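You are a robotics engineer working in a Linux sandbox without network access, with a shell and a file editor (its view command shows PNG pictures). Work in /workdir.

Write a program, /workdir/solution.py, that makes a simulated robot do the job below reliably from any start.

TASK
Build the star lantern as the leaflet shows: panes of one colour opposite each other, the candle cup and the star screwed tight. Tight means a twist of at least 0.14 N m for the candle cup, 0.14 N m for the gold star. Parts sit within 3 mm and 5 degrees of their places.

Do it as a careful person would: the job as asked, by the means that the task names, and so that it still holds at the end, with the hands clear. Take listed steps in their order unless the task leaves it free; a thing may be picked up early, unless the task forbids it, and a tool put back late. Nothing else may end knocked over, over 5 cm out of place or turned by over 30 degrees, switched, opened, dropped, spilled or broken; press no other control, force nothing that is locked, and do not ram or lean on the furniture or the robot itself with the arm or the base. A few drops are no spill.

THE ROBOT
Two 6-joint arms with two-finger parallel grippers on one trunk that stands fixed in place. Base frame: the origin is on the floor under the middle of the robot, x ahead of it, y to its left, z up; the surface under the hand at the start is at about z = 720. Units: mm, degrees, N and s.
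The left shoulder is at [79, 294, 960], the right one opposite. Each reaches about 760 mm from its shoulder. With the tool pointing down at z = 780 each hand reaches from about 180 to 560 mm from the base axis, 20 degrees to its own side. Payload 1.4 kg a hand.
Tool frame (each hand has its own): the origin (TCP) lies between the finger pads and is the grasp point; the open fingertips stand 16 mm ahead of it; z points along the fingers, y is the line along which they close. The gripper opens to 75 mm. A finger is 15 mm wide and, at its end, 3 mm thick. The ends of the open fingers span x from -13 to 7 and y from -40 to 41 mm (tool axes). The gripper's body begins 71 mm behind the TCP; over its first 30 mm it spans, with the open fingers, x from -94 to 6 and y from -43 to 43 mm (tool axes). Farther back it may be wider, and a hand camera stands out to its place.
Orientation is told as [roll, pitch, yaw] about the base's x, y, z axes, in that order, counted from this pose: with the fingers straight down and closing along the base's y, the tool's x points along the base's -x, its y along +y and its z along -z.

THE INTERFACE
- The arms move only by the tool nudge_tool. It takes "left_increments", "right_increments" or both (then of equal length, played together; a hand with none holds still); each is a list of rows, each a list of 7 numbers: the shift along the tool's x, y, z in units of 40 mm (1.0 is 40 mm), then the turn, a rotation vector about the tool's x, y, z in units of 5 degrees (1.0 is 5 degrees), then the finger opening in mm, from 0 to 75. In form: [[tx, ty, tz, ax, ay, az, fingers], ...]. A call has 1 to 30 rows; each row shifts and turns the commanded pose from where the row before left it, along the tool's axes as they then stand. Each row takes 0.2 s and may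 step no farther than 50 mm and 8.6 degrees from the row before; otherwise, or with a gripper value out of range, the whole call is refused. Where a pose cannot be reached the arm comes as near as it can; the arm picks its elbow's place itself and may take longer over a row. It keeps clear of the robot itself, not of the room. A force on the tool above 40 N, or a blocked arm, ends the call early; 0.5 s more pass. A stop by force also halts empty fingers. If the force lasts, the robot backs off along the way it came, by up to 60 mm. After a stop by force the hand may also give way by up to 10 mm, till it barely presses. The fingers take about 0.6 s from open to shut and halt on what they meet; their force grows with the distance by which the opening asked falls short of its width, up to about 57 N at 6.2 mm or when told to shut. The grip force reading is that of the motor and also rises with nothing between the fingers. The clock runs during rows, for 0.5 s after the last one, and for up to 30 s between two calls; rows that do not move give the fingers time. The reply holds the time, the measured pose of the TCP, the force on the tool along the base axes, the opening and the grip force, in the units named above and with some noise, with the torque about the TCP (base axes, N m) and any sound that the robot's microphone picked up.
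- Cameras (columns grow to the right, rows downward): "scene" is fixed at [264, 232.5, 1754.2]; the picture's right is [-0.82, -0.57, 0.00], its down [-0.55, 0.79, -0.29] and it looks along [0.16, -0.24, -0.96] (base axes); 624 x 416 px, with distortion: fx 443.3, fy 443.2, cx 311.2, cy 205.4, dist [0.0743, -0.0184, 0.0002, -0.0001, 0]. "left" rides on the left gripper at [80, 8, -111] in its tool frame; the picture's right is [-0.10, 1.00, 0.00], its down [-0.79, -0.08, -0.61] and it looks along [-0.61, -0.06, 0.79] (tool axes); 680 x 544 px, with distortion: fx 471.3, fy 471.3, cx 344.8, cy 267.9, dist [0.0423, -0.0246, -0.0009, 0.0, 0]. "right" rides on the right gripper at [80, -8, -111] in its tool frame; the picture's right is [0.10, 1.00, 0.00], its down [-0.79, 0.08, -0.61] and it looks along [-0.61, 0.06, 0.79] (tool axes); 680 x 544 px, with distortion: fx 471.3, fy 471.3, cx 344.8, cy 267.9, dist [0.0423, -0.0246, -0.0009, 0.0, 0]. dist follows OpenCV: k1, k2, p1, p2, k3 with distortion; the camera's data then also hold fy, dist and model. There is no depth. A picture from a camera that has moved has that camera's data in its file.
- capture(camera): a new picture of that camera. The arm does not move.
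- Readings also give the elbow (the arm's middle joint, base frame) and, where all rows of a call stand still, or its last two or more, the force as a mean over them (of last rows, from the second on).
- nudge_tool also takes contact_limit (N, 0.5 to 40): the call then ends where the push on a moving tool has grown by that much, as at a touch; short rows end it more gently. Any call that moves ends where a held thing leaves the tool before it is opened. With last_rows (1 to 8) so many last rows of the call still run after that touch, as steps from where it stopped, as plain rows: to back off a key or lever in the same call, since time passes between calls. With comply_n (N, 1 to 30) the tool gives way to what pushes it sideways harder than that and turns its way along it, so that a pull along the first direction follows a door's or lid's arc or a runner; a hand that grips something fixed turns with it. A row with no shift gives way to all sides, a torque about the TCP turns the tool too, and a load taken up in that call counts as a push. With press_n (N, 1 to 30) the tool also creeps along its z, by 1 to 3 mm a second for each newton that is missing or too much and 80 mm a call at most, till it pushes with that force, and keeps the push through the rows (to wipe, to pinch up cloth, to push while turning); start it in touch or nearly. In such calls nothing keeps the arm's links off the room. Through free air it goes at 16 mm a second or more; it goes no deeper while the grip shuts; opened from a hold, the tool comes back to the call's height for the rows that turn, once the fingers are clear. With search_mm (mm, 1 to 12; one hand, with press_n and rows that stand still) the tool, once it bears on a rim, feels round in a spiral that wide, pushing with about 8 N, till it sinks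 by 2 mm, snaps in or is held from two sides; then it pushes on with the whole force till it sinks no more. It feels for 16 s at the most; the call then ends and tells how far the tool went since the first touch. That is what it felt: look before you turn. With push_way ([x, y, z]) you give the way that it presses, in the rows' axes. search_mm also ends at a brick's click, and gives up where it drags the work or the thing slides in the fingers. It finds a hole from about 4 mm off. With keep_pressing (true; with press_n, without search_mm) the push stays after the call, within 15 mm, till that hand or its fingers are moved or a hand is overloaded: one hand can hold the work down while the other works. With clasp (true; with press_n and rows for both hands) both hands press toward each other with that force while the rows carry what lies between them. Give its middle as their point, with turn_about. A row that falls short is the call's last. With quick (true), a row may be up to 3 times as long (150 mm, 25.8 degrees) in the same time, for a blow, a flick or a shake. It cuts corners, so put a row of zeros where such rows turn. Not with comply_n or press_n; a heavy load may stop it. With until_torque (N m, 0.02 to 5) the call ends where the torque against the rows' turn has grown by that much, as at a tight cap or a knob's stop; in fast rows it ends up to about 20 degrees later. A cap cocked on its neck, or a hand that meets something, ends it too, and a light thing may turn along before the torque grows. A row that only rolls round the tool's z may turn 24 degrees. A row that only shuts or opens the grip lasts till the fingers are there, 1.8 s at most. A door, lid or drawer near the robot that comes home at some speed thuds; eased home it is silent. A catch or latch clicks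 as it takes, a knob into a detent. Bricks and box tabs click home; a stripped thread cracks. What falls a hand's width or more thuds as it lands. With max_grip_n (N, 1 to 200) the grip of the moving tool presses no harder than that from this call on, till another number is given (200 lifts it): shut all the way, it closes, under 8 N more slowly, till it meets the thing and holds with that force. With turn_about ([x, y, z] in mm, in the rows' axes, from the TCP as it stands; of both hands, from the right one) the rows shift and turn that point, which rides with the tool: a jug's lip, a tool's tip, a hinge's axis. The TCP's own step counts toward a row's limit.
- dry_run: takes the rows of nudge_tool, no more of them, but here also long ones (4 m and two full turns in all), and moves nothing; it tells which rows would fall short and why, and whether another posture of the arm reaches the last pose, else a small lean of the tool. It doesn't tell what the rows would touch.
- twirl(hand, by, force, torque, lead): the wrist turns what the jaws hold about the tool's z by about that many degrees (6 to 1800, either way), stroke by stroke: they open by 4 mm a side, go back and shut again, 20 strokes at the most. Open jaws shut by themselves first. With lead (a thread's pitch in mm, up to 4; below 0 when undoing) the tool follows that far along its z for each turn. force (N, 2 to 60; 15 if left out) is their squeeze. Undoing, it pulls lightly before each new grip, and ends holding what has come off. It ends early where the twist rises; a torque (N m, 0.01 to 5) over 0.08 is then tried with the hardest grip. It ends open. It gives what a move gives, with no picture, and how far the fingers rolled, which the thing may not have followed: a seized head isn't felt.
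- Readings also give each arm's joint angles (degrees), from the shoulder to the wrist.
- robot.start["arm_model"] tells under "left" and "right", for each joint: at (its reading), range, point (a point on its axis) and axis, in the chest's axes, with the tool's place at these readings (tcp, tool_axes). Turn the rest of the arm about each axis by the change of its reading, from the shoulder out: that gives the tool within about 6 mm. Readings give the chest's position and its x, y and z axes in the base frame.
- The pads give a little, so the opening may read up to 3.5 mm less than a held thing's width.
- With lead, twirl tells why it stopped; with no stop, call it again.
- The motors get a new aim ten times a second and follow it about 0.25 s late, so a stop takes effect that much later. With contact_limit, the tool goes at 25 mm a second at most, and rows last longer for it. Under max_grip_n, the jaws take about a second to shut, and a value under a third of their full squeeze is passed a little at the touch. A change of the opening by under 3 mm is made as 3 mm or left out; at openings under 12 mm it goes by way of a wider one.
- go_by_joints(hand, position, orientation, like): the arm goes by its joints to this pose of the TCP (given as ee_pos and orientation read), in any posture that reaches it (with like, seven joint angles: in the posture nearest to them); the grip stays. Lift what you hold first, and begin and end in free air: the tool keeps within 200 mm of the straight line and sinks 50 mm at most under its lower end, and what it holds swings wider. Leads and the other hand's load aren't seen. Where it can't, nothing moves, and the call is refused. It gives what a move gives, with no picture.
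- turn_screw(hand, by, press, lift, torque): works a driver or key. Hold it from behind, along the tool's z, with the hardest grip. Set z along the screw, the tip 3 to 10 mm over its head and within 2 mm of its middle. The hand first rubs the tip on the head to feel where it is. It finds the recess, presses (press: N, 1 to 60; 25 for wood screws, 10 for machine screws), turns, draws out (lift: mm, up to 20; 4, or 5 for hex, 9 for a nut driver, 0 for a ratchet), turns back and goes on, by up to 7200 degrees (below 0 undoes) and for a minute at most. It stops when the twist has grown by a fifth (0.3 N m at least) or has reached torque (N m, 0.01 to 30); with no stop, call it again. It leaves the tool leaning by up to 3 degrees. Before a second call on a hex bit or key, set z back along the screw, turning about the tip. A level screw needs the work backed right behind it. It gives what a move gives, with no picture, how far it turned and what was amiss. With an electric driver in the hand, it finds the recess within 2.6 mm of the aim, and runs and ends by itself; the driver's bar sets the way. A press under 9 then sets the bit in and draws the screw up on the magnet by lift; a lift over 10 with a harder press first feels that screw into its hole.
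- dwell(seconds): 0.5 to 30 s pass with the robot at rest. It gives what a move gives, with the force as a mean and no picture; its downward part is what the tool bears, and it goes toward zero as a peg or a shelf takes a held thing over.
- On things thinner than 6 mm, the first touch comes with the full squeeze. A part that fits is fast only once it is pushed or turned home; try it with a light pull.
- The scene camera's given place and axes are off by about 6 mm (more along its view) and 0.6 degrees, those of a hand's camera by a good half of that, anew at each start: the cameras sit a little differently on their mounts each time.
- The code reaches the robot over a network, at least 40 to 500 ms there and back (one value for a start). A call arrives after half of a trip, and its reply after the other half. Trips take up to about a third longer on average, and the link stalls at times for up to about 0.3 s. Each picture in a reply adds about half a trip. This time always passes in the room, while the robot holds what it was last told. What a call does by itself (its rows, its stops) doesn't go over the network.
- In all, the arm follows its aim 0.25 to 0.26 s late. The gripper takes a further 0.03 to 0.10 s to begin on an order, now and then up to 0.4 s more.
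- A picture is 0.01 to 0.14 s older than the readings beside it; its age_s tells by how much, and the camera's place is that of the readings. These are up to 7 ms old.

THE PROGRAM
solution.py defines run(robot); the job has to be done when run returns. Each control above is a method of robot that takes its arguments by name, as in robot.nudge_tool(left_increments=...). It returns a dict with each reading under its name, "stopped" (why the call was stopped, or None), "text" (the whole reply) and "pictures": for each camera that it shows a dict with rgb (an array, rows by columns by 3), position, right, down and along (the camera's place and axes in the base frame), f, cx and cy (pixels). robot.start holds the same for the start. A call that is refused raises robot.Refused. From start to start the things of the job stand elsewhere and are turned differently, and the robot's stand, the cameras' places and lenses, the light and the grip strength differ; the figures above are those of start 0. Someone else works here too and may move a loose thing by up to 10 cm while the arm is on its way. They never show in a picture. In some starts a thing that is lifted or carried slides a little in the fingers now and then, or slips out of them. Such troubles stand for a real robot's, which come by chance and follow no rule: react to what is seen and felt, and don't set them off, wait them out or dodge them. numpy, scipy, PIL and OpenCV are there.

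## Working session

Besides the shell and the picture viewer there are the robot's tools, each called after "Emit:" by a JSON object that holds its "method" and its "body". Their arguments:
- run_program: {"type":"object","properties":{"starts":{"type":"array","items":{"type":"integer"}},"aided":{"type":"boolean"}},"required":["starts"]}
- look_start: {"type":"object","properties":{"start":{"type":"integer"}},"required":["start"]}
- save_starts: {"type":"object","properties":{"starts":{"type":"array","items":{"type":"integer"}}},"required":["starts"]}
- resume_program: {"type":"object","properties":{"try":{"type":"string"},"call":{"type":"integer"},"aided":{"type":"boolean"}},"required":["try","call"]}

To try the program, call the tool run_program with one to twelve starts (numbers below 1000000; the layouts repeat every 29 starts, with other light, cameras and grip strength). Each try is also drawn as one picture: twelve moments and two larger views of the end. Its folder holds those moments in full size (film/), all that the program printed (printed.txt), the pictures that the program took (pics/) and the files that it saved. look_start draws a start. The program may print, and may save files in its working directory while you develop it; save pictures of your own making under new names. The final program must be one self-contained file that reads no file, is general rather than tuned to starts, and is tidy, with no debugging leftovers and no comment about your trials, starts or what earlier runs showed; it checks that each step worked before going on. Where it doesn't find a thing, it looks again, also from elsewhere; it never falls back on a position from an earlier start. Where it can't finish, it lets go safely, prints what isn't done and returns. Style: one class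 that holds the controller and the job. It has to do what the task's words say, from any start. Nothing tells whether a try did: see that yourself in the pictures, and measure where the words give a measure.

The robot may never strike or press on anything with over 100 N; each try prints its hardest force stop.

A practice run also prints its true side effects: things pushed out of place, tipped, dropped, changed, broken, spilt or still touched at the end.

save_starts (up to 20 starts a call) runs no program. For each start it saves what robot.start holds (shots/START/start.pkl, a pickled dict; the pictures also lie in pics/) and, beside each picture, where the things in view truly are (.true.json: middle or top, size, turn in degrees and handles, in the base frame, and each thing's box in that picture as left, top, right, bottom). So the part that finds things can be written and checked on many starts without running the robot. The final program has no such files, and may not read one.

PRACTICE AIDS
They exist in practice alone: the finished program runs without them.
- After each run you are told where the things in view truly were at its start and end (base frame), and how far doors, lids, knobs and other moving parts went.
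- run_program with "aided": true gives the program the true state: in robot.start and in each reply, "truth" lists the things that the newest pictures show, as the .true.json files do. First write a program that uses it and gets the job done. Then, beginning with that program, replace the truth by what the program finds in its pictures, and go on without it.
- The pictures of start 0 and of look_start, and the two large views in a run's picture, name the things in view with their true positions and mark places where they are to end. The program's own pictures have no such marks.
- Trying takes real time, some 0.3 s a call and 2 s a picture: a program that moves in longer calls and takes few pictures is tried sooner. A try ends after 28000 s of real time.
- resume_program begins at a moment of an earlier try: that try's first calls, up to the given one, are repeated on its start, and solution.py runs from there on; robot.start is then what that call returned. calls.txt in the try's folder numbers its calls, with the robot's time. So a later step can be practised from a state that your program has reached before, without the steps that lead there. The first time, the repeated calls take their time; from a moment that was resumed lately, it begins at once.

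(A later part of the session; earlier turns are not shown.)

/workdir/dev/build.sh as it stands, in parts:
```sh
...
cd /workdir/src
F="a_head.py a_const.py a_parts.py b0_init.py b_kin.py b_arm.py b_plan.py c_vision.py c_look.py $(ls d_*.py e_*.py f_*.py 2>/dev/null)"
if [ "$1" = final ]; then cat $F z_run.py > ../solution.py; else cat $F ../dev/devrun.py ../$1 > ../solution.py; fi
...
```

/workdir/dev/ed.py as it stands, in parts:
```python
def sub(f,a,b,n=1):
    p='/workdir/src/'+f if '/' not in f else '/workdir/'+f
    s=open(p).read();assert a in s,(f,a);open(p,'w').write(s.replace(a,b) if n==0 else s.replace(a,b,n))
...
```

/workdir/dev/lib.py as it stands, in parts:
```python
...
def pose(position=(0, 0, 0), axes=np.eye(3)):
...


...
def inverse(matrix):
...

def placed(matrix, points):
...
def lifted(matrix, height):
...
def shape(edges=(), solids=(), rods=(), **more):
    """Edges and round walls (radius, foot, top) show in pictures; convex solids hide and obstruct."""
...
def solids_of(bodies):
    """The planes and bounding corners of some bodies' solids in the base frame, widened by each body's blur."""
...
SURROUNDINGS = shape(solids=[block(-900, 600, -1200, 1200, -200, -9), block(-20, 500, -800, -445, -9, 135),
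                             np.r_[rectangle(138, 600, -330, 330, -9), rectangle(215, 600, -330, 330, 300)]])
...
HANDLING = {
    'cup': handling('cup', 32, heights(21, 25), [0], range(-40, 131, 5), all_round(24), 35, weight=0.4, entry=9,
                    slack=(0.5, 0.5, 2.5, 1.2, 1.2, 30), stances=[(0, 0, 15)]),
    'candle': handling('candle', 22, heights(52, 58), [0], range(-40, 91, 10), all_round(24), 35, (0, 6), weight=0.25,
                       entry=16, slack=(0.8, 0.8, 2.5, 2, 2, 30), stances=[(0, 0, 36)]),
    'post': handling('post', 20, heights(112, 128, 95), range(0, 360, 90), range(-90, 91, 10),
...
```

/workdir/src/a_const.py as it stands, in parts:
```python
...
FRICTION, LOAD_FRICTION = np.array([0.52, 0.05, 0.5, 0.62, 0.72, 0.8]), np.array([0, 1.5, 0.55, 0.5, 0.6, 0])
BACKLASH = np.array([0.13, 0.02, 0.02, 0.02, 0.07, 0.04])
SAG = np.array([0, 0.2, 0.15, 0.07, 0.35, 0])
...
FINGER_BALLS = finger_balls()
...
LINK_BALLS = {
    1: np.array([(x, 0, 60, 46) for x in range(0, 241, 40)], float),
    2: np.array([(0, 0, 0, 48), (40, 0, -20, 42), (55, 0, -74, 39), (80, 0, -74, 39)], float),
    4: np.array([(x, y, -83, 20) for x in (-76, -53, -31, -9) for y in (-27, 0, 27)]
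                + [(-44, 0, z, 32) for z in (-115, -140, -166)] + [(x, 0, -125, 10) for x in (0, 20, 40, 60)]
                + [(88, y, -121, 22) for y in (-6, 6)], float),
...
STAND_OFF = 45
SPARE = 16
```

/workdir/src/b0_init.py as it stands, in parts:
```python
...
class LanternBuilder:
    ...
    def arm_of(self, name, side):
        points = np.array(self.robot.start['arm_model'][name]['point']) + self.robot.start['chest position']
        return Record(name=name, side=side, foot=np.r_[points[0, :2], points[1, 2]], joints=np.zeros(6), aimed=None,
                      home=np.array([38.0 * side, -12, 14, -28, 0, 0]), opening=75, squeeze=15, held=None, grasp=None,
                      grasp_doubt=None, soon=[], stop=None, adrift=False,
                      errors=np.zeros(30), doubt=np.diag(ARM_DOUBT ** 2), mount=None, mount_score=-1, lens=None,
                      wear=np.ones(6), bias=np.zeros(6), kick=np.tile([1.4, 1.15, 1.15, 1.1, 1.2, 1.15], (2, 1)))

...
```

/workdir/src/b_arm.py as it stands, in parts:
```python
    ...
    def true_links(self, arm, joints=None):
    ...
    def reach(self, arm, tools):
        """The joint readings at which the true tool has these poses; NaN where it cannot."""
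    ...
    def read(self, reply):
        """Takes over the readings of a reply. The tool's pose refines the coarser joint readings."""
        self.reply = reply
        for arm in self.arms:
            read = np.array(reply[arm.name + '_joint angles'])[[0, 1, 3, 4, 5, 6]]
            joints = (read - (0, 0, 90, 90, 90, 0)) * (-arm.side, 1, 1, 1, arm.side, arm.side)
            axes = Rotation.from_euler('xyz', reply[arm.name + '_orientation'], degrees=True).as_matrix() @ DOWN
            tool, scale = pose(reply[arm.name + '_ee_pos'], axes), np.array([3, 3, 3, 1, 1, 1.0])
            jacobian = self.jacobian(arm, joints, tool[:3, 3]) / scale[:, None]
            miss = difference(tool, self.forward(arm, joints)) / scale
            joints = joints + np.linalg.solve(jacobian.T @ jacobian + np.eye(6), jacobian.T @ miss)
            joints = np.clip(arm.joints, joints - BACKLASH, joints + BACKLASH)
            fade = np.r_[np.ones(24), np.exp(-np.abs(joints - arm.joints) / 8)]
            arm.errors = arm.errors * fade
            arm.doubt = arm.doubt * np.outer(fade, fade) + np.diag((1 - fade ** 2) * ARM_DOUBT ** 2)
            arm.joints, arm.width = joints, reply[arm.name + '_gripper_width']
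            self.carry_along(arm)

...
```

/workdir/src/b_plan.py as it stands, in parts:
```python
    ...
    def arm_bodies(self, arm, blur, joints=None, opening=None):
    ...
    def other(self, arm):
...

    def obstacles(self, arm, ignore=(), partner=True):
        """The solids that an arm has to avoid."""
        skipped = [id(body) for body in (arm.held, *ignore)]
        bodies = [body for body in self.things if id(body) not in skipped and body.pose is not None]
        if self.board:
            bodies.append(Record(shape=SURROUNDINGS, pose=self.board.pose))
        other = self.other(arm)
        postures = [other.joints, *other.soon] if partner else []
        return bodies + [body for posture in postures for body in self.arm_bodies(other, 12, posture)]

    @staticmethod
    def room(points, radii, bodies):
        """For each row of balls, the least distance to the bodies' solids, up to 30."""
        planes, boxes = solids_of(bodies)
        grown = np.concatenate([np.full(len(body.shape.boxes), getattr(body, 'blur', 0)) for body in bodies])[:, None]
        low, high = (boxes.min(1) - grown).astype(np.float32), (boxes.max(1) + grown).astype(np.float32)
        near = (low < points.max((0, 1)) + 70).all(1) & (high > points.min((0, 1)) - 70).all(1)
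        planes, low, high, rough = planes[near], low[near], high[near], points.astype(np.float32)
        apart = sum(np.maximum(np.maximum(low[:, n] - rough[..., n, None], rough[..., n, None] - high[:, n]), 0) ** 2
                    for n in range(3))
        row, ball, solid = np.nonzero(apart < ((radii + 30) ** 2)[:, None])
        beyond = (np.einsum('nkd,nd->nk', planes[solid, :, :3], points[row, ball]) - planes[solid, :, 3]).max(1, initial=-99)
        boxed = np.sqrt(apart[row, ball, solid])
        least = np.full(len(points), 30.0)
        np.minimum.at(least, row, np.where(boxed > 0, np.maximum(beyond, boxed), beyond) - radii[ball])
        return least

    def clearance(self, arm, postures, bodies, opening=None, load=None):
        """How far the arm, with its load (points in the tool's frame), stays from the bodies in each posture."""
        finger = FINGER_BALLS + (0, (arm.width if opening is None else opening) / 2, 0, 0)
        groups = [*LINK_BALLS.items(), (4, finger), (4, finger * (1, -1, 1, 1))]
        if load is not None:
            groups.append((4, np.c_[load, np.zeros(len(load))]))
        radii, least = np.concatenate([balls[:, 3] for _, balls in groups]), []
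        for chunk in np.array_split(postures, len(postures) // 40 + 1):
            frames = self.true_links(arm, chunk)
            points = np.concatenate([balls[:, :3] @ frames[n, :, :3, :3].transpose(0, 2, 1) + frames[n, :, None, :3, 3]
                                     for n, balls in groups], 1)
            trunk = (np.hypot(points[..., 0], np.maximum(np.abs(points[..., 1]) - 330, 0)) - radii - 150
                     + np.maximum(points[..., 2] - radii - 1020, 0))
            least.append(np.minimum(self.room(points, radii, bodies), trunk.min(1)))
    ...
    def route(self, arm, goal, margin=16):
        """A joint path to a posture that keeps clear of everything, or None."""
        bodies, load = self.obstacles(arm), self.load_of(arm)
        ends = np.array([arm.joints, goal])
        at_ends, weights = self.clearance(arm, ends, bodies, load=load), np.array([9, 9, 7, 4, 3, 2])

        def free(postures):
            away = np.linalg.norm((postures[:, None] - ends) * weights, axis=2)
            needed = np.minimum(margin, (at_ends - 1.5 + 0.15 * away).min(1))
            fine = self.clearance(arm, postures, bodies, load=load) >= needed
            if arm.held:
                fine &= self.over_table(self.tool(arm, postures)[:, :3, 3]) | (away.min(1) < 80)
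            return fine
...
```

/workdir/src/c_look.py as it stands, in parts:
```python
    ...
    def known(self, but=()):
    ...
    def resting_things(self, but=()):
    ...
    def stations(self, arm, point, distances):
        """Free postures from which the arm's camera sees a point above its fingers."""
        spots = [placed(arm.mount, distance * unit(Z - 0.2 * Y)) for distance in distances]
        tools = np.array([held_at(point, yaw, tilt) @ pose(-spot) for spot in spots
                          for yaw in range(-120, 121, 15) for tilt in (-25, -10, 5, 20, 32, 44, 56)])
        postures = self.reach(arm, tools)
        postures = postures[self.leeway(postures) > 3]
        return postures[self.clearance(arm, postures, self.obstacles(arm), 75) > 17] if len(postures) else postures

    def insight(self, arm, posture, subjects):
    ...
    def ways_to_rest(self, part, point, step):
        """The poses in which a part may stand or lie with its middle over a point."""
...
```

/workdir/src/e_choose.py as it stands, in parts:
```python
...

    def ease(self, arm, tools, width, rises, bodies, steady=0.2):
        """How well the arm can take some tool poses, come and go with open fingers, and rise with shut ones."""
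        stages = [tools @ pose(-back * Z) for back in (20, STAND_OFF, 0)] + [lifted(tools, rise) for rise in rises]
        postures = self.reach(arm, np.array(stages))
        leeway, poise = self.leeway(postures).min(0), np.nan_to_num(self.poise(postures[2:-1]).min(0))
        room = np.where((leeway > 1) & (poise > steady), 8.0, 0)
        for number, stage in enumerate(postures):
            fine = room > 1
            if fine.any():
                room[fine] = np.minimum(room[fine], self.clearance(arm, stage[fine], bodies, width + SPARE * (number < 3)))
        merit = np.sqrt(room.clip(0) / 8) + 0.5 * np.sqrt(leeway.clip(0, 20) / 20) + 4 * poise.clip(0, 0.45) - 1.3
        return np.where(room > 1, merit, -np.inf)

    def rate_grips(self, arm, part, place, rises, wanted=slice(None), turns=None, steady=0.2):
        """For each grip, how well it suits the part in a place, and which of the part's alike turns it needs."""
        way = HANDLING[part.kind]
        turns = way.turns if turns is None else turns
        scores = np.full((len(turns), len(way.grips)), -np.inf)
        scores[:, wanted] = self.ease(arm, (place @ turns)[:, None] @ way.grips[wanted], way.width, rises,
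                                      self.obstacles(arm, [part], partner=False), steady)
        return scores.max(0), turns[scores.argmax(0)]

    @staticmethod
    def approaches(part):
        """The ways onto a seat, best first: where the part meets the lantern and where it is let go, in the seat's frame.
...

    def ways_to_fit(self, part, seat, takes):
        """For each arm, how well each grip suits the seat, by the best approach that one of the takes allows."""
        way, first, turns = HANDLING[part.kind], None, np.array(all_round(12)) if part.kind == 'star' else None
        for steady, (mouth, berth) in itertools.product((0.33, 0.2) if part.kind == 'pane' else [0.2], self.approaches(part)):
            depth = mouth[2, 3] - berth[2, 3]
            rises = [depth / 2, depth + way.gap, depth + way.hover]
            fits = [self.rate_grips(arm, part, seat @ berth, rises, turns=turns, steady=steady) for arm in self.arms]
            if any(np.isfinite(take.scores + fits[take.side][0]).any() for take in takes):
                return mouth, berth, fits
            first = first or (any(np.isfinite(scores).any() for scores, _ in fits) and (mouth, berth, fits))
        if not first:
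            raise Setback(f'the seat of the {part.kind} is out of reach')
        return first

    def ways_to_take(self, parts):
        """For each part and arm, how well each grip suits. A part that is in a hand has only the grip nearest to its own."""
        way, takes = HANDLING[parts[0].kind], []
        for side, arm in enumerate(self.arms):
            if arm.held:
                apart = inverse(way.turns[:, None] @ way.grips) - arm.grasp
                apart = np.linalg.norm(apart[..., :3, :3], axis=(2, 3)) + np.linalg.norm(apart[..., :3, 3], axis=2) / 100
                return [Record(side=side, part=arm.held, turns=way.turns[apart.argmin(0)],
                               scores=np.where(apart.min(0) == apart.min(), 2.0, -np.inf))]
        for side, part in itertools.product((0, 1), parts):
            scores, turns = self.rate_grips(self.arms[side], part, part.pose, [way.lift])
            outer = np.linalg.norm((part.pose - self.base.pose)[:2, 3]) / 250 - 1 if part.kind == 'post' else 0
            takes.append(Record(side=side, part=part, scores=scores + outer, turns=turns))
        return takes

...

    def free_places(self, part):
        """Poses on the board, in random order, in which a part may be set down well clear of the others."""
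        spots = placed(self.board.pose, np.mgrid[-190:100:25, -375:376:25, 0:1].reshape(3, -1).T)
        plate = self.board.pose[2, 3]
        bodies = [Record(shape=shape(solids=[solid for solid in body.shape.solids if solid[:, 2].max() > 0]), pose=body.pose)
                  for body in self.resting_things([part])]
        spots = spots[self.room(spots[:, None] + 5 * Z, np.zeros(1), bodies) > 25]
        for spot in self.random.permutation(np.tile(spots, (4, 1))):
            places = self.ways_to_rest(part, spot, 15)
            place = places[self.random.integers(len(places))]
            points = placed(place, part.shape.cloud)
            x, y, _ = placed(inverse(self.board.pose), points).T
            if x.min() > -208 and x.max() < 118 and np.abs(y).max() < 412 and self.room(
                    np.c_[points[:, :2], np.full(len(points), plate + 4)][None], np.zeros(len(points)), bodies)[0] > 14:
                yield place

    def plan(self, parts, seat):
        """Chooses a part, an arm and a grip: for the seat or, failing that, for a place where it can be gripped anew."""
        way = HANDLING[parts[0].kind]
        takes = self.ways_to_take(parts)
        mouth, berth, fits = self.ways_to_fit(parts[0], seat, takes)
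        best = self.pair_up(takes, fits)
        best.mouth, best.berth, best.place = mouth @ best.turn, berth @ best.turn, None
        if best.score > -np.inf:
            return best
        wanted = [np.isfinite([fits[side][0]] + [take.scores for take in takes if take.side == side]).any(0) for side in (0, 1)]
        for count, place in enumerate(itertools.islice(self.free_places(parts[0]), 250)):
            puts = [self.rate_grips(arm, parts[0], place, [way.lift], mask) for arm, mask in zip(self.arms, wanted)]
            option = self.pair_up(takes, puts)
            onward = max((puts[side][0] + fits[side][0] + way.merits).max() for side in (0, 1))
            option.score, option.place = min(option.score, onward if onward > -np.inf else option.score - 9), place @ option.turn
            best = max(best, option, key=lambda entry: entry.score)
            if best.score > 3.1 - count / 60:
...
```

```bash
cd /workdir; cat src/f_screw.py; echo ------; cat src/f_steps.py; echo -----; cat dev/devrun.py; echo ----; cat t/j2.py; cat dev/off.py dev/pl.py
```

```text
    # ---------------------------------------------------------------- screwing

    def way_to_turn(self, part):
        """The arm, the grip and the headings that give the longest stroke round a part."""
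        yaws, ways = np.arange(180, -180, -10), []
        for arm, (number, (height, tilt)) in itertools.product(self.arms, enumerate(THREADED[part.kind].grips)):
            tools = np.array([held_at(part.pose[:3, 3] + height * Z, yaw, tilt) for yaw in yaws])
            scores = self.ease(arm, tools, HANDLING[part.kind].width, [-4], self.obstacles(arm, [part], partner=False))
            for count in range(3, 12):
                runs = sliding_window_view(scores, count).min(1)
                ways.append((runs.max() + 0.25 * count - 0.1 * number, arm, held_at(height * Z, 0, tilt),
                             yaws[runs.argmax()], yaws[runs.argmax() + count - 1]))
        score, *way = max(ways, key=lambda entry: entry[0])
        if score == -np.inf:
            raise Setback(f'no arm can turn the {part.kind}')
        return way

    def gap_under(self, part, supports):
        """Measures how far a threaded part still stands above its seat."""
        views = [self.look(arm, [part]) for arm in self.arms]
        part.guess, part.spread = part.pose, spread((0.6, 0.6, 1), (0.5, 0.5, 25 if part.kind == 'star' else 0.1))
        self.measure(views, part, self.loosen(supports))
        if part.score < 0.4:
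            raise Setback(f'the {part.kind} is not seen on its stud')
        return part.pose[2, 3] - self.seat_now(part.seat, supports)[2, 3]

    def arc(self, arm, part, grip, start, end):
        """The joint path on which a grip goes round a part from one heading to another."""
        postures = self.reach(arm, np.array([pose(part.pose[:3, 3]) @ spun(yaw) @ grip for yaw in np.linspace(start, end, 24)]))
        return np.r_[[arm.joints], postures[1:][np.isfinite(postures[1:]).all(1)]]

    def stroke(self, arm, part, grip, headings, limits):
        """Grips a part and turns it from heading to heading, until the twist twice passes its limit. Gives the twists."""
        tool, twists = pose(part.pose[:3, 3]) @ spun(headings[0]) @ grip, []
        self.aim(arm, tool, tool[:3, 3], np.diag([0.5, 0.7, 0.5, 0.5, 0.5, 0.5]) @ self.in_axes(tool), 5)
        self.fingers(arm, 0, TURNING_SQUEEZE)
        heading, over = headings[0], 0
        for goal, limit in zip(headings[1:], limits):
            goal = heading - 4 if over else goal
            self.follow(arm, self.arc(arm, part, grip, heading, goal), 0.7, False,
                        (-THREADED[part.kind].push * Z, part.pose[:3, 3]))
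            heading = goal
            twists.append(self.reply[arm.name + '_wrist_torque'][2])
            self.note('chunk', heading, twists[-1], limit, difference(self.tool(arm), pose(part.pose[:3, 3]) @ spun(goal) @ grip), self.reply[arm.name + '_wrist_force'])
            over = over + 1 if twists[-1] > limit else 0
            if over == 2:
                break
        self.relax(arm)
        self.fingers(arm, HANDLING[part.kind].width + SPARE)
        self.play(arm, [arm.aimed] * 2)
        part.pose = part.pose @ spun(heading - headings[0])
        self.follow(arm, self.arc(arm, part, grip, heading, headings[0]), learn=False)
        return np.array(twists), over == 2

    def screw(self, part, supports):
        """Turns a part down its thread. Near the end it goes in short steps, until it resists with well over the twist asked.

        The first stroke tells what the arm's own friction adds to the twist that is read.
        """
        arm, grip, first, last = self.way_to_turn(part)
        width, steps = HANDLING[part.kind].width, np.linspace(first, last, (first - last) // 13 + 2)
        arm.soon = self.arc(arm, part, grip, first, last)[1::7]
        self.come_up(arm, pose(part.pose[:3, 3]) @ spun(first) @ grip, width)
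        self.watch(self.other(arm), part.pose[:3, 3], [part])
        gap = self.gap_under(part, supports)
        self.fingers(arm, width + SPARE)
        limits = self.stroke(arm, part, grip, steps, np.inf + steps)[0] + TIGHT
        for number, turned in enumerate(range(first - last, 2500, first - last)):
            gap = self.gap_under(part, supports) if gap < 2.4 or number % 3 == 0 else gap - 1.25 * (first - last) / 360
            self.note('gap', turned, gap)
            near = gap < 1.4 or turned + first - last > 1000
            if self.stroke(arm, part, grip, steps if near else (first, last), limits if near else [np.inf])[1] and gap < 1.2:
                self.slide(arm, self.tool(arm) @ pose(-STAND_OFF * Z))
                arm.soon = []
                return
        raise Setback(f'the {part.kind} does not get tight')

    def note(self, *words):
        pass
------

    # ---------------------------------------------------------------- the job

    def install(self, parts, seat, supports=()):
        """Fetches one of some parts and puts it on a seat, with as many new grips and new attempts as it takes."""
        self.unrest = 0
        for _ in range(10):
            try:
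                spare = [part for part in parts if part.seat is None]
                for part in spare:
                    if part.pose is None or not (part.firm or self.inspect(part)):
                        self.locate(part)
                plan = self.plan(spare, self.base.pose @ seat)
                arm, part = plan.arm, plan.part
                part.pose = part.pose @ plan.taken
                if arm.held:
                    arm.grasp = arm.grasp @ plan.taken
                else:
                    self.take(arm, part, plan.grip)
                if plan.place is None:
                    self.fit_in(arm, seat, plan, supports)
                    return part
                self.set_down(arm, plan.place)
            except Setback as setback:
                self.report(f'{setback}; trying again')
                self.unrest += 0.15
                for arm in self.arms:
                    arm.soon = []
        raise Setback(f'the {parts[0].kind} could not be put in')

    @staticmethod
    def report(words):
        print(words)

    def steps(self):
        """The steps of the leaflet, by name."""
        def put_pane(colour, turn):
            seat = spun(turn) @ SEATS['pane']
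            posts = [post for post in self.posts if np.linalg.norm((post.seat - seat)[:2, 3]) < 60]
            self.install([pane for pane in self.panes if pane.colour == colour], seat, posts)

        yield 'candle cup', lambda: self.install([self.cup], SEATS['cup'])
        yield 'screwing the cup tight', lambda: self.screw(self.cup, [])
        yield 'candle', lambda: self.install([self.candle], SEATS['candle'])
        for name, turn in (('far right', 0), ('far left', 90), ('near right', -90), ('near left', 180)):
            yield name + ' post', lambda: self.install(self.posts, spun(turn) @ SEATS['post'])
        for name, colour, turn in (('far', 'red', -90), ('near', 'red', 90), ('left', 'green', 0), ('right', 'green', 180)):
            yield f'{name} {colour} pane', lambda: put_pane(colour, turn)
        yield 'top frame', lambda: self.install([self.frame], SEATS['frame'], self.posts)
        yield 'roof', lambda: self.install([self.roof], SEATS['roof'], [self.frame])
        yield 'gold star', lambda: self.install([self.star], SEATS['star'], [self.roof])
        yield 'screwing the star tight', lambda: self.screw(self.star, [self.roof])
-----


exec(open('/workdir/dev/dv.py').read())
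KIND={'short candle':'candle','grooved post':'post','red pane':'pane','green pane':'pane','top frame':'frame','tin roof':'roof','candle cup':'cup','gold star':'star','lantern base':'base'}
class Counted:
    def __init__(s,robot,n=0): s.r=robot;s.n=n;s.start=robot.start;s.Refused=robot.Refused;s.truth={};s.log=None
    def __getattr__(s,k):
        f=getattr(s.r,k)
        def g(**kw):
            try: r=f(**kw)
            except s.Refused as e:
                if s.log: s.log('REFUSED',k,str(e)[:300])
                raise
            s.n+=1
            if isinstance(r,dict):
                if r.get('stopped') and s.log: s.log('STOP',k,r['stopped'])
                if 'truth' in r: s.last_truth=r['truth']
                t=r.get('text','')
                if s.log and r.get('sound'): s.log('SOUND',r.get('sound'))
            return r
        return g
class Dev(LanternBuilder):
    loud=1
    def log(s,*a):
        if s.loud:
          with open('log.txt','a') as f: print(f'[{s.robot.n} {s.reply.get("time",0):.0f}s]',*[np.round(x,2) if isinstance(x,(float,np.floating,np.ndarray)) else x for x in a],file=f)
    def say(s,*a):
        s.log(*a);print(*[np.round(x,2) if isinstance(x,(float,np.floating,np.ndarray)) else x for x in a])
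    def follow(s,arm,path,*a,**k):
        r=super().follow(arm,path,*a,**k);d=arm.joints-np.array(path)[-1]
        if r and (np.abs(d)>2).any(): s.log('SHORT',arm.name,d,'goal',np.array(path)[-1],s.reply['text'].split('\n')[0][:250])
        return r
    def play(s,arm,aims,**k):
        if s.reply.get('time',0)>getattr(s,'limit',1e9): raise TimeoutError('time limit')
        a0,q0,n=arm.aimed,arm.joints,s.robot.n;r=super().play(arm,aims,**k)
        if not getattr(s,'offline',0):
            with open('plays.pkl','ab') as f: pickle.dump(dict(n=n,arm=arm.name,a0=a0,q0=q0,aims=np.array(aims),q1=arm.joints,raw=s.reply[arm.name+'_joint angles'],ok=r,held=arm.held and arm.held.kind,tag=getattr(s,'tag',None),F=s.reply[arm.name+'_wrist_force'],T=s.reply[arm.name+'_wrist_torque'],w=arm.width,t=s.reply['time'],text=s.reply['text'].split('\ntime')[0][:300] if not s.reply['text'].startswith('time') else '',rest=s.resting(arm,q0)-q0,kick=arm.kick.copy()),f)
        return r
    def note(s,*a): s.log('NOTE',*a)
    def report(s,w): s.log('REPORT',w);print(s.robot.n,w)
    def plan(s,parts,seat):
        t=time.process_time();P=super().plan(parts,seat);z=P.grip[:3,2]
        s.log('PLAN',P.part.kind,P.arm.name,P.score,'grip',P.grip[:3,3],'tilt %.0f'%np.degrees(np.arccos(-z[2])),'via' if P.place is not None else 'berth h%.0f lean%.0f'%(P.berth[2,3],np.degrees(np.arccos(P.berth[2,2]))),'cpu %.0f'%(time.process_time()-t));return P
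    def line_up(s,arm,mouth,enough):
        d=difference(arm.held.pose,mouth);r=super().line_up(arm,mouth,enough);s.mouth=mouth;s.log('  line',r,d);return r
    def swing_in(s,arm,level,sink):
        n=s.robot.n;r=super().swing_in(arm,level,sink);s.off(arm,s.mouth,f'SWUNG{s.robot.n-n} {r}');return r
    def observe(s,arm,supports,before=None):
        v=super().observe(arm,supports,before)
        if getattr(s,'mouth',None) is not None: s.log('   obs',difference(arm.held.pose,s.mouth),'base',difference(s.base.pose,s.board.pose)[[0,1,5]],*[difference(b.pose,s.base.pose@b.seat)[3:] for b in supports])
        return v
    def slide(s,arm,goal,*a,**k):
        r=super().slide(arm,goal,*a,**k)
        if getattr(s,'film',0):
            s.log('  slid',difference(s.tool(arm),goal),'F',np.array(s.reply[arm.name+'_wrist_force']),'w',arm.width);s.look(s.other(arm))
        return r
    def tip_up(s,arm):
        s.film=0
        try: super().tip_up(arm)
        finally: s.film=0
    def let_go(s,arm):
        if getattr(s,'mouth',None) is not None: s.off(arm,s.mouth,'LETGO')
        s.mouth=None;super().let_go(arm)
    def check_seat(s,part,seat,supports):
        try: super().check_seat(part,seat,supports)
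        finally: s.log('SEAT',part.kind,part.score,None if part.pose is None else difference(part.pose,s.base.pose@seat))
    def take(s,arm,part,grip):
        super().take(arm,part,grip);s.log('TOOK',part.kind,arm.width,s.reply[arm.name+'_grip_force'])
        if getattr(s,'weigh',0) and part.kind in ('frame','roof','pane'):
            s.slide(arm,lifted(s.tool(arm),25));s.anchor(arm);q=arm.joints;a=s.resting(arm,q);b=s.band(arm,q)*(0,0,0,1,0,0);e=[]
            for w in (1,-1):
                s.play(arm,[*np.linspace(arm.aimed,a+w*2.2*b,8)[1:],a+w*2.2*b]);e.append((arm.aimed-a-(arm.joints-q))[3])
            s.relax(arm);per=s.lean(arm,q,Z,placed(part.pose,part.shape.middle*Z))[3];s.log('WEIGH',part.kind,HANDLING[part.kind].weight+np.mean(e)/per,'per',per,'half',(e[0]-e[1])/2,b[3])
    def job(s,start=0,stop=99,skip=()):
        for k,(name,step) in enumerate(s.steps()):
            if start<=k<stop and k not in skip:
                s.check(f'step{k}');s.log('STEP',k,name,'cpu %.0f'%time.process_time(),'MB',__import__('resource').getrusage(0).ru_maxrss//1024)
                try: step()
                except Setback as e: s.say('FAILED',k,name,e);return
                except Exception as e:
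                    import traceback;s.log('CRASH',traceback.format_exc()[-900:]);s.say('CRASH',k,repr(e)[:80]);return
        s.check(f'step{min(stop,k+1)}');s.say('done',s.robot.n,'calls',s.reply['time'],'s cpu %.0f'%time.process_time())
    def keep(s,view,bodies=None):
        os.makedirs('v',exist_ok=True)
        bodies=s.known() if bodies is None else bodies
        pts=[s.project(view,placed(b.pose,m[0])) for b,m in zip(bodies,s.outlines(view,bodies,[],3))]
        pickle.dump((view.shot,view.name,np.concatenate(pts).astype(np.float32),s.project(view,np.array(getattr(s,'focus',None) if getattr(s,'focus',None) is not None else s.base.pose[:3,3]))),open(f'v/{view.n:04d}.pkl','wb'))
    def snap(s,name):
        s.check(f'{s.robot.n:04d}',True);v=super().snap(name);v.n=s.robot.n;v.shot=s.robot.shots=vars(s.robot).get('shots',-1)+1;return v
    def look(s,arm,unsure=()):
        t=time.process_time();p=s.tool(arm)@arm.mount;v=super().look(arm,unsure)
        s.log('look',arm.name,'sure' if v.sure else 'fair' if v.fair else 'UNSURE',v.score,v.marks,'chg',difference(v.pose,p),'cpu %.1f'%(time.process_time()-t));s.keep(v);return v
    def measure(s,views,b,loose=()):
        p=b.guess;super().measure(views,b,loose);s.focus=placed(b.pose,b.shape.middle*Z)
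        s.log('  measure',b.kind,b.score,b.marks,'chg',difference(b.pose,p),'vague',s.vagueness(b),'true',s.true(b))
        for v in views: s.keep(v)
    def see_grasp(s,arm):
        p=arm.grasp;v=super().see_grasp(arm);b=arm.held;s.focus=s.tool(arm)[:3,3];s.log('  grasp',b.score,b.marks,'chg',difference(arm.grasp,p),'w',arm.width);s.keep(v,[b]);return v
    def trim(s,arm,goal,point,weights,tries=10):
        n=s.robot.n;j=s.jacobian(arm,goal,point);m=j@(goal-arm.joints);s.tag='trim';r=super().trim(arm,goal,point,weights,tries);s.tag=None
        s.log('  trim',r,s.robot.n-n,m,'->',j@(goal-arm.joints));return r
    def off(s,arm,seat,tag=''):
        s.log('  off',tag,difference(arm.held.pose,seat),'F',np.array(s.reply[arm.name+'_wrist_force']),'aim-q',arm.aimed-s.resting(arm,arm.joints),'w',arm.width)
    def true(s,part):
        """truth of the nearest thing of that kind in the newest picture: centre relative to the base, tilt, yaw"""
        th=getattr(s.robot,'last_truth',None) if 'last_truth' in vars(s.robot) else None
        if not th or part.pose is None: return None
        if isinstance(th,dict): th=th.get('things',th)
        c=[t for t in th if KIND.get(t['name'])==part.kind]
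        if not c or getattr(s,'B',None) is None: return None
        mine=pose(s.B)@inverse(s.board.pose)@part.pose
        t=min(c,key=lambda t:np.linalg.norm(np.array(t['centre'])-mine[:3,3]-part.shape.middle*mine[:3,2]))
        return str(np.round(np.array(t['centre'])-placed(mine,(0,0,t['size'][2]/2)),1))+f" t{t.get('tilt')} y{t.get('yaw')}"
    def check(s,name,quiet=False):
        if getattr(s,'offline',0): return
        os.makedirs('ck',exist_ok=True)
        st={k:v for k,v in vars(s).items() if k!='robot'};st['reply']={k:v for k,v in s.reply.items() if k!='pictures'};st['n']=s.robot.n;st['shots']=vars(s.robot).get('shots',-1)+1
        class P(pickle.Pickler):
            def persistent_id(p,o):
                for k,v in SHAPES.items():
                    if o is v: return k
        with open(f'ck/{name}.pkl','wb') as f: P(f).dump(st)
        if not quiet: s.log('CHECKPOINT',name,s.robot.n)
def restore(robot,path):
    class U(pickle.Unpickler):
        def persistent_load(p,k): return SHAPES[k]
    st=U(open(path,'rb')).load();L=Dev.__new__(Dev);L.robot=Counted(robot,st.pop('n'));vars(L).update(st);L.unrest=0;[vars(a).setdefault(k,v) for a in L.arms for k,v in dict(adrift=False,bias=np.zeros(6)).items()];[vars(a).update(wear=np.ones(6),kick=np.tile([1.4,1.15,1.15,1.1,1.2,1.15],(2,1))) for a in L.arms if not hasattr(a,'wear')];L.robot.log=L.log;return L
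def begin(robot):
    L=Dev(Counted(robot));L.robot.log=L.log
    p=[t['centre'] for t in robot.start.get('truth',[]) if t['name']=='grooved post']
    if p: p=min(p,key=lambda c:c[1]);L.B=np.array([p[0]+130,p[1]-200,729])
    return L
def pics_of(run):
    import glob
    return [f for f in sorted(glob.glob(run+'/pics/*.png'),key=lambda f:int(os.path.basename(f).split('_')[0])) if not os.path.basename(f).startswith('000_')]
def replay(run,n):
    """the state just before the capture that is call n, with a robot that hands out the run's pictures from there on"""
    import json
    files=pics_of(run)
    def capture(camera):
        f=files[L.shots];L.shots+=1;d=json.load(open(f[:-3]+'json'));assert camera in f,(camera,f)
        return {'pictures':{camera:{**d,'rgb':cv2.imread(f)[...,::-1]}}}
    L=restore(Record(start=None,Refused=KeyError,capture=capture),f'{run}/ck/{n-1:04d}.pkl');L.offline=1
    L.log=lambda *a:print(*[np.round(x,2) if isinstance(x,(float,np.floating,np.ndarray)) else x for x in a]);L.keep=lambda *a,**k:0
    return L

def plays(run):
    out=[]
    with open(run+'/plays.pkl','rb') as f:
        while True:
            try: out.append(pickle.load(f))
            except EOFError: return out
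----
def run(robot):
    n=int(os.getcwd().split('start')[-1]);L=begin(robot);L.weigh=1;L.limit=2100
    try: L.survey()
    except Exception as e:
        import traceback;L.log('CRASH',traceback.format_exc()[-900:]);print('CRASH',repr(e)[:80]);return
    L.log([p.colour for p in L.panes])
    if n in (3,5,6,9,26): L.job(3,11)
    else: L.job(3,15,skip=(7,8,9,10))
exec(open('/workdir/dev/lib.py').read())
import json
def truth(n):
    seen={}
    for c in('scene','left','right'):
        for t in json.load(open(f'/workdir/shots/{n}/pics/000_{c}.true.json'))['things']: seen[(t['name'],tuple(t['centre']))]=t
    return list(seen.values())
def fake(n,full=True):
    st=pickle.load(open(f'/workdir/shots/{n}/start.pkl','rb'))
    L=LanternBuilder(Record(start=st,capture=lambda camera:st))
    if not full: return L
    th=truth(n);p=min((t['centre'] for t in th if t['name']=='grooved post'),key=lambda c:c[1]);B=np.array([p[0]+130,p[1]-200,729])
    L.board,L.base=L.add('board',pose(B)),L.add('base',pose(B))
    L.posts=[L.add('post',pose(B+s)) for s in POST_RACK];L.panes=[L.add('pane',pose(B+s)) for s in PANE_RACK]
    for t in th:
        k=KIND.get(t['name'])
        if k in('cup','candle','frame','roof','star'):
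            R=rotation([0,0,t['yaw']])@rotation([t['tilt'] if k=='star' else 0,0,0])
            setattr(L,k,L.add(k,pose(np.array(t['centre'])-R[:,2]*t['size'][2]/2,R)))
    for p,c in zip(L.panes,('red','green')*2): p.colour=c
    for a in L.arms: a.joints=a.home.copy()
    return L
exec(open('/workdir/dev/off.py').read())
import sys
print({k:len(w.grips) for k,w in HANDLING.items()})
def gs(g):
    z=g[:3,2];return f'@{g[0,3]:.0f},{g[1,3]:.0f},{g[2,3]:.0f} t{np.degrees(np.arccos(-z[2])):.0f}'
for n in map(int,sys.argv[1:]):
    L=fake(n);out=[f'{n} B={L.base.pose[0,3]:.0f},{L.base.pose[1,3]:.0f}']
    steps=[('cup',0),('candle',0)]+[('post',a) for a in (0,90,-90,180)]+[('pane',a) for a in (-90,90,0,180)]+[('frame',0),('roof',0),('star',0)]
    for k,(kind,a) in enumerate(steps):
        seat=L.base.pose@spun(a)@SEATS[kind];t=time.process_time();txt=''
        parts=[p for p in L.things if p.kind==kind and p.seat is None]
        if kind=='pane': parts=[p for p in parts if any(p is q for q in L.panes[(k-6)//2::2])]
        if not parts: continue
        try:
            for hop in range(4):
                P=L.plan(parts,seat);txt+=f' {P.arm.name[0]}{P.score:.1f}'
                if P.place is None: break
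                P.part.pose=P.place;txt+='>'
            if kind=='pane': txt+=f' h{P.berth[2,3]:.0f} lean{np.degrees(np.arccos(P.berth[2,2])):.0f} {gs(P.grip)}'
            p=P.part
        except Setback as e: txt+=' FAIL '+str(e);p=parts[0]
        p.pose=seat;p.seat=1;out.append(f'{kind[:4]}{a if kind in("post","pane") else ""}{txt} ({time.process_time()-t:.0f}s)')
    print(' | '.join(out),flush=True)
```

```bash
cd /workdir; cat dev/ed.py; cp -r src tmp/src_031; cat > tmp/e1.py <<'EOF'
exec(open('/workdir/dev/ed.py').read())
import os; os.chdir('/workdir/src')
def sub(f,a,b):
    s=open(f).read(); assert s.count(a)==1,(f,a,s.count(a)); open(f,'w').write(s.replace(a,b))
def between(f,a,b,new):
    s=open(f).read(); i=s.index(a); j=s.index(b,i) if b else len(s); open(f,'w').write(s[:i]+new+s[j:])

# 1 route
between('b_plan.py','    def obstacles(','    @staticmethod\n    def load_of','''    def obstacles(self, arm, ignore=(), partner=True):
        """The solids that an arm has to avoid."""
        surroundings = [Record(shape=SURROUNDINGS, pose=self.board.pose)]
        return self.known([arm.held, *ignore]) + surroundings + (self.arm_bodies(self.other(arm), 12) if partner else [])

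    @staticmethod
    def room(points, radii, bodies):
        """For each row of balls, the least distance to each of the bodies' solids, up to 30."""
        planes, boxes = solids_of(bodies)
        grown = np.concatenate([np.full(len(body.shape.boxes), getattr(body, 'blur', 0)) for body in bodies])[:, None]
        low, high = (boxes.min(1) - grown).astype(np.float32), (boxes.max(1) + grown).astype(np.float32)
        near = np.flatnonzero((low < points.max((0, 1)) + 70).all(1) & (high > points.min((0, 1)) - 70).all(1))
        rough = points.astype(np.float32)[..., None]
        apart = sum(np.maximum(np.maximum(low[near, n] - rough[:, :, n], rough[:, :, n] - high[near, n]), 0) ** 2
                    for n in range(3))
        row, ball, solid = np.nonzero(apart < ((radii + 30) ** 2)[:, None])
        boxed, solid = np.sqrt(apart[row, ball, solid]), near[solid]
        beyond = (np.einsum('nkd,nd->nk', planes[solid, :, :3], points[row, ball]) - planes[solid, :, 3]).max(1, initial=-99)
        least = np.full((len(points), len(planes)), 30.0)
        np.minimum.at(least, (row, solid), np.where(boxed > 0, np.maximum(beyond, boxed), beyond) - radii[ball])
        return least

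    def gaps(self, arm, postures, bodies, opening=None, load=None):
        """How far the arm, with its load (points in the tool's frame), stays from each solid and from the trunk."""
        finger = FINGER_BALLS + (0, (arm.width if opening is None else opening) / 2, 0, 0)
        groups = [*LINK_BALLS.items(), (4, finger), (4, finger * (1, -1, 1, 1))]
        if load is not None:
            groups.append((4, np.c_[load, np.zeros(len(load))]))
        radii, least = np.concatenate([balls[:, 3] for _, balls in groups]), []
        for chunk in np.array_split(postures, len(postures) // 40 + 1):
            frames = self.true_links(arm, chunk)
            points = np.concatenate([balls[:, :3] @ frames[n, :, :3, :3].transpose(0, 2, 1) + frames[n, :, None, :3, 3]
                                     for n, balls in groups], 1)
            trunk = (np.hypot(points[..., 0], np.maximum(np.abs(points[..., 1]) - 330, 0)) - radii - 150
                     + np.maximum(points[..., 2] - radii - 1020, 0))
            least.append(np.c_[self.room(points, radii, bodies), trunk.min(1)])
        return np.concatenate(least)

    def clearance(self, arm, postures, bodies, opening=None, load=None):
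        return self.gaps(arm, postures, bodies, opening, load).min(1)

''')
between('b_plan.py','        at_ends, weights = self.clearance','            if arm.held:\n                fine &=','''        at_ends, weights = self.gaps(arm, ends, bodies, load=load), np.array([9, 9, 7, 4, 3, 2])
        if at_ends[1].min() < -2:
            return None
        at_ends = np.minimum(at_ends, at_ends.min(1, keepdims=True).clip(7))

        def free(postures):
            away = np.linalg.norm((postures[:, None] - ends) * weights, axis=2)
            needed = np.minimum(margin, (at_ends - 1.5 + 0.15 * away[..., None]).min(1))
            fine = (self.gaps(arm, postures, bodies, load=load) >= needed).all(1)
''')
sub('c_look.py','''        postures = postures[self.leeway(postures) > 3]
        return postures[self.clearance(arm, postures, self.obstacles(arm), 75) > 17] if len(postures) else postures
''','''        postures, other = postures[self.leeway(postures) > 3], self.other(arm)
        bodies = self.obstacles(arm) + [body for posture in other.soon for body in self.arm_bodies(other, 12, posture)]
        return postures[self.clearance(arm, postures, bodies, 75) > 17] if len(postures) else postures
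''')

# 3 backlash
sub('a_const.py','BACKLASH = np.array([0.13, 0.02, 0.02, 0.02, 0.07, 0.04])','''BACKLASH, THROW = np.array([0.065, 0.02, 0.02, 0.02, 0.03, 0.03]), np.array([0.25, 360, 360, 360, 360, 360])''')
sub('b_arm.py','''            joints = np.clip(arm.joints, joints - BACKLASH, joints + BACKLASH)
''','''            step, arm.motors = joints - arm.motors, joints
            joints = np.where(np.abs(step) > THROW, joints + np.sign(step) * BACKLASH,
                              np.clip(arm.joints, joints - BACKLASH, joints + BACKLASH))
''')
sub('b_arm.py','''        """Takes over the readings of a reply. The tool's pose refines the coarser joint readings."""''','''        """Takes over the readings of a reply. The tool's pose refines the coarser joint readings.

        A link trails its motor by its backlash, but a brisk step throws it ahead.
        """''')
sub('b0_init.py','joints=np.zeros(6), aimed=None,','joints=np.zeros(6), motors=np.zeros(6),')
sub('b0_init.py','grasp_doubt=None, soon=[], stop=None, adrift=False,','grasp_doubt=None, aimed=None, soon=[], stop=None, adrift=False,')

# 2 planner
between('e_choose.py','    def ease(','    @staticmethod\n    def approaches','''    def ease(self, arm, tools, width, rises, bodies, steady=0.2):
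        """How well the arm can take some tool poses, come and go with open fingers, and rise with shut ones."""
        stages = [tools @ pose(-back * Z) for back in (20, STAND_OFF, 0)] + [lifted(tools, rise) for rise in rises]
        postures = self.reach(arm, np.array(stages))
        leeway, poise = self.leeway(postures).min(0), np.nan_to_num(self.poise(postures[2:-1]).min(0))
        room = np.where((leeway > 1) & (poise > steady), 8.0, 0)
        caution = [1 if body.shape.cloud is None else 0.5 for body in bodies for _ in body.shape.solids] + [1]
        for number, stage in enumerate(postures):
            fine = room > 1
            if fine.any():
                gaps = self.gaps(arm, stage[fine], bodies, width + SPARE * (number < 3))
                room[fine] = np.minimum(room[fine], 1 + ((gaps - 1) * caution).min(1))
        merit = np.sqrt(room.clip(0) / 8) + 0.5 * np.sqrt(leeway.clip(0, 20) / 20) + 4 * poise.clip(0, 0.45) - 1.3
        return np.where(room > 1, merit, -np.inf)

    def rate_grips(self, arm, parts, place, rises, wanted=slice(None), turns=None, steady=0.2):
        """For each grip, how well it suits one of some parts in a place, and which of the alike turns it needs."""
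        way, bodies = HANDLING[parts[0].kind], self.obstacles(arm, parts * (len(parts) == 1), partner=False)
        turns = way.turns if turns is None else turns
        scores = np.full((len(turns), len(way.grips)), -np.inf)
        scores[:, wanted] = self.ease(arm, (place @ turns)[:, None] @ way.grips[wanted], way.width, rises, bodies, steady)
        return scores.max(0), turns[scores.argmax(0)]

''')
sub('e_choose.py','''    def ways_to_fit(self, part, seat, takes):
        """For each arm, how well each grip suits the seat, by the best approach that one of the takes allows."""
''','''    def ways_to_fit(self, parts, seat, takes):
        """For each arm, how well each grip suits the seat, by the best approach that one of the takes allows."""
        part = parts[0]
''')
sub('e_choose.py','self.rate_grips(arm, part, seat @ berth','self.rate_grips(arm, parts, seat @ berth')
sub('e_choose.py','self.rate_grips(self.arms[side], part, part.pose','self.rate_grips(self.arms[side], [part], part.pose')
sub('e_choose.py','self.ways_to_fit(parts[0], seat, takes)','self.ways_to_fit(parts, seat, takes)')
sub('e_choose.py','self.rate_grips(arm, parts[0], place,','self.rate_grips(arm, parts, place,')
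sub('e_choose.py','self.free_places(parts[0])','self.free_places(parts)')
between('e_choose.py','    def free_places(','    def plan(','''    def free_places(self, parts):
        """Poses on the board, in random order, in which one of some parts may be set down well clear of other things."""
        spots = placed(self.board.pose, np.mgrid[-190:100:25, -375:376:25, 0:1].reshape(3, -1).T)
        bodies = [Record(shape=shape(solids=[solid for solid in body.shape.solids if solid[:, 2].max() > 0]), pose=body.pose)
                  for body in self.resting_things(parts * (len(parts) == 1))]
        spots = spots[self.room(spots[:, None] + 5 * Z, np.zeros(1), bodies).min(1) > 25]
        for spot in self.random.permutation(np.tile(spots, (4, 1))):
            places = self.ways_to_rest(parts[0], spot, 15, safe=True)
            place = places[self.random.integers(len(places))]
            points = placed(place, parts[0].shape.cloud) * (1, 1, 0) + (spot[2] + 4) * Z
            x, y, _ = placed(inverse(self.board.pose), points).T
            within = x.min() > -208 and x.max() < 118 and np.abs(y).max() < 412
            if within and self.room(points[None], np.zeros(len(points)), bodies).min() > 14:
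                yield place

''')
EOF
python tmp/e1.py; grep -n "self.room(\|\.soon" src/*.py
```

```text
def sub(f,a,b,n=1):
    p='/workdir/src/'+f if '/' not in f else '/workdir/'+f
    s=open(p).read();assert a in s,(f,a);open(p,'w').write(s.replace(a,b) if n==0 else s.replace(a,b,n))
def between(f,a,b,new):
    p='/workdir/src/'+f if '/' not in f else '/workdir/'+f
    s=open(p).read();i=s.index(a);j=s.index(b,i+1) if b else len(s);open(p,'w').write(s[:i]+new+s[j:])
src/b_plan.py:49:            least.append(np.c_[self.room(points, radii, bodies), trunk.min(1)])
src/c_look.py:80:        bodies = self.obstacles(arm) + [body for posture in other.soon for body in self.arm_bodies(other, 12, posture)]
src/e_choose.py:89:        spots = spots[self.room(spots[:, None] + 5 * Z, np.zeros(1), bodies).min(1) > 25]
src/e_choose.py:96:            if within and self.room(points[None], np.zeros(len(points)), bodies).min() > 14:
src/f_fit.py:166:        arm.soon = soon[self.leeway(soon) > 0]
src/f_fit.py:175:        arm.soon = []
src/f_screw.py:63:        arm.soon = self.arc(arm, part, grip, first, last)[1::7]
src/f_screw.py:75:                arm.soon = []
src/f_steps.py:28:                    arm.soon = []
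```

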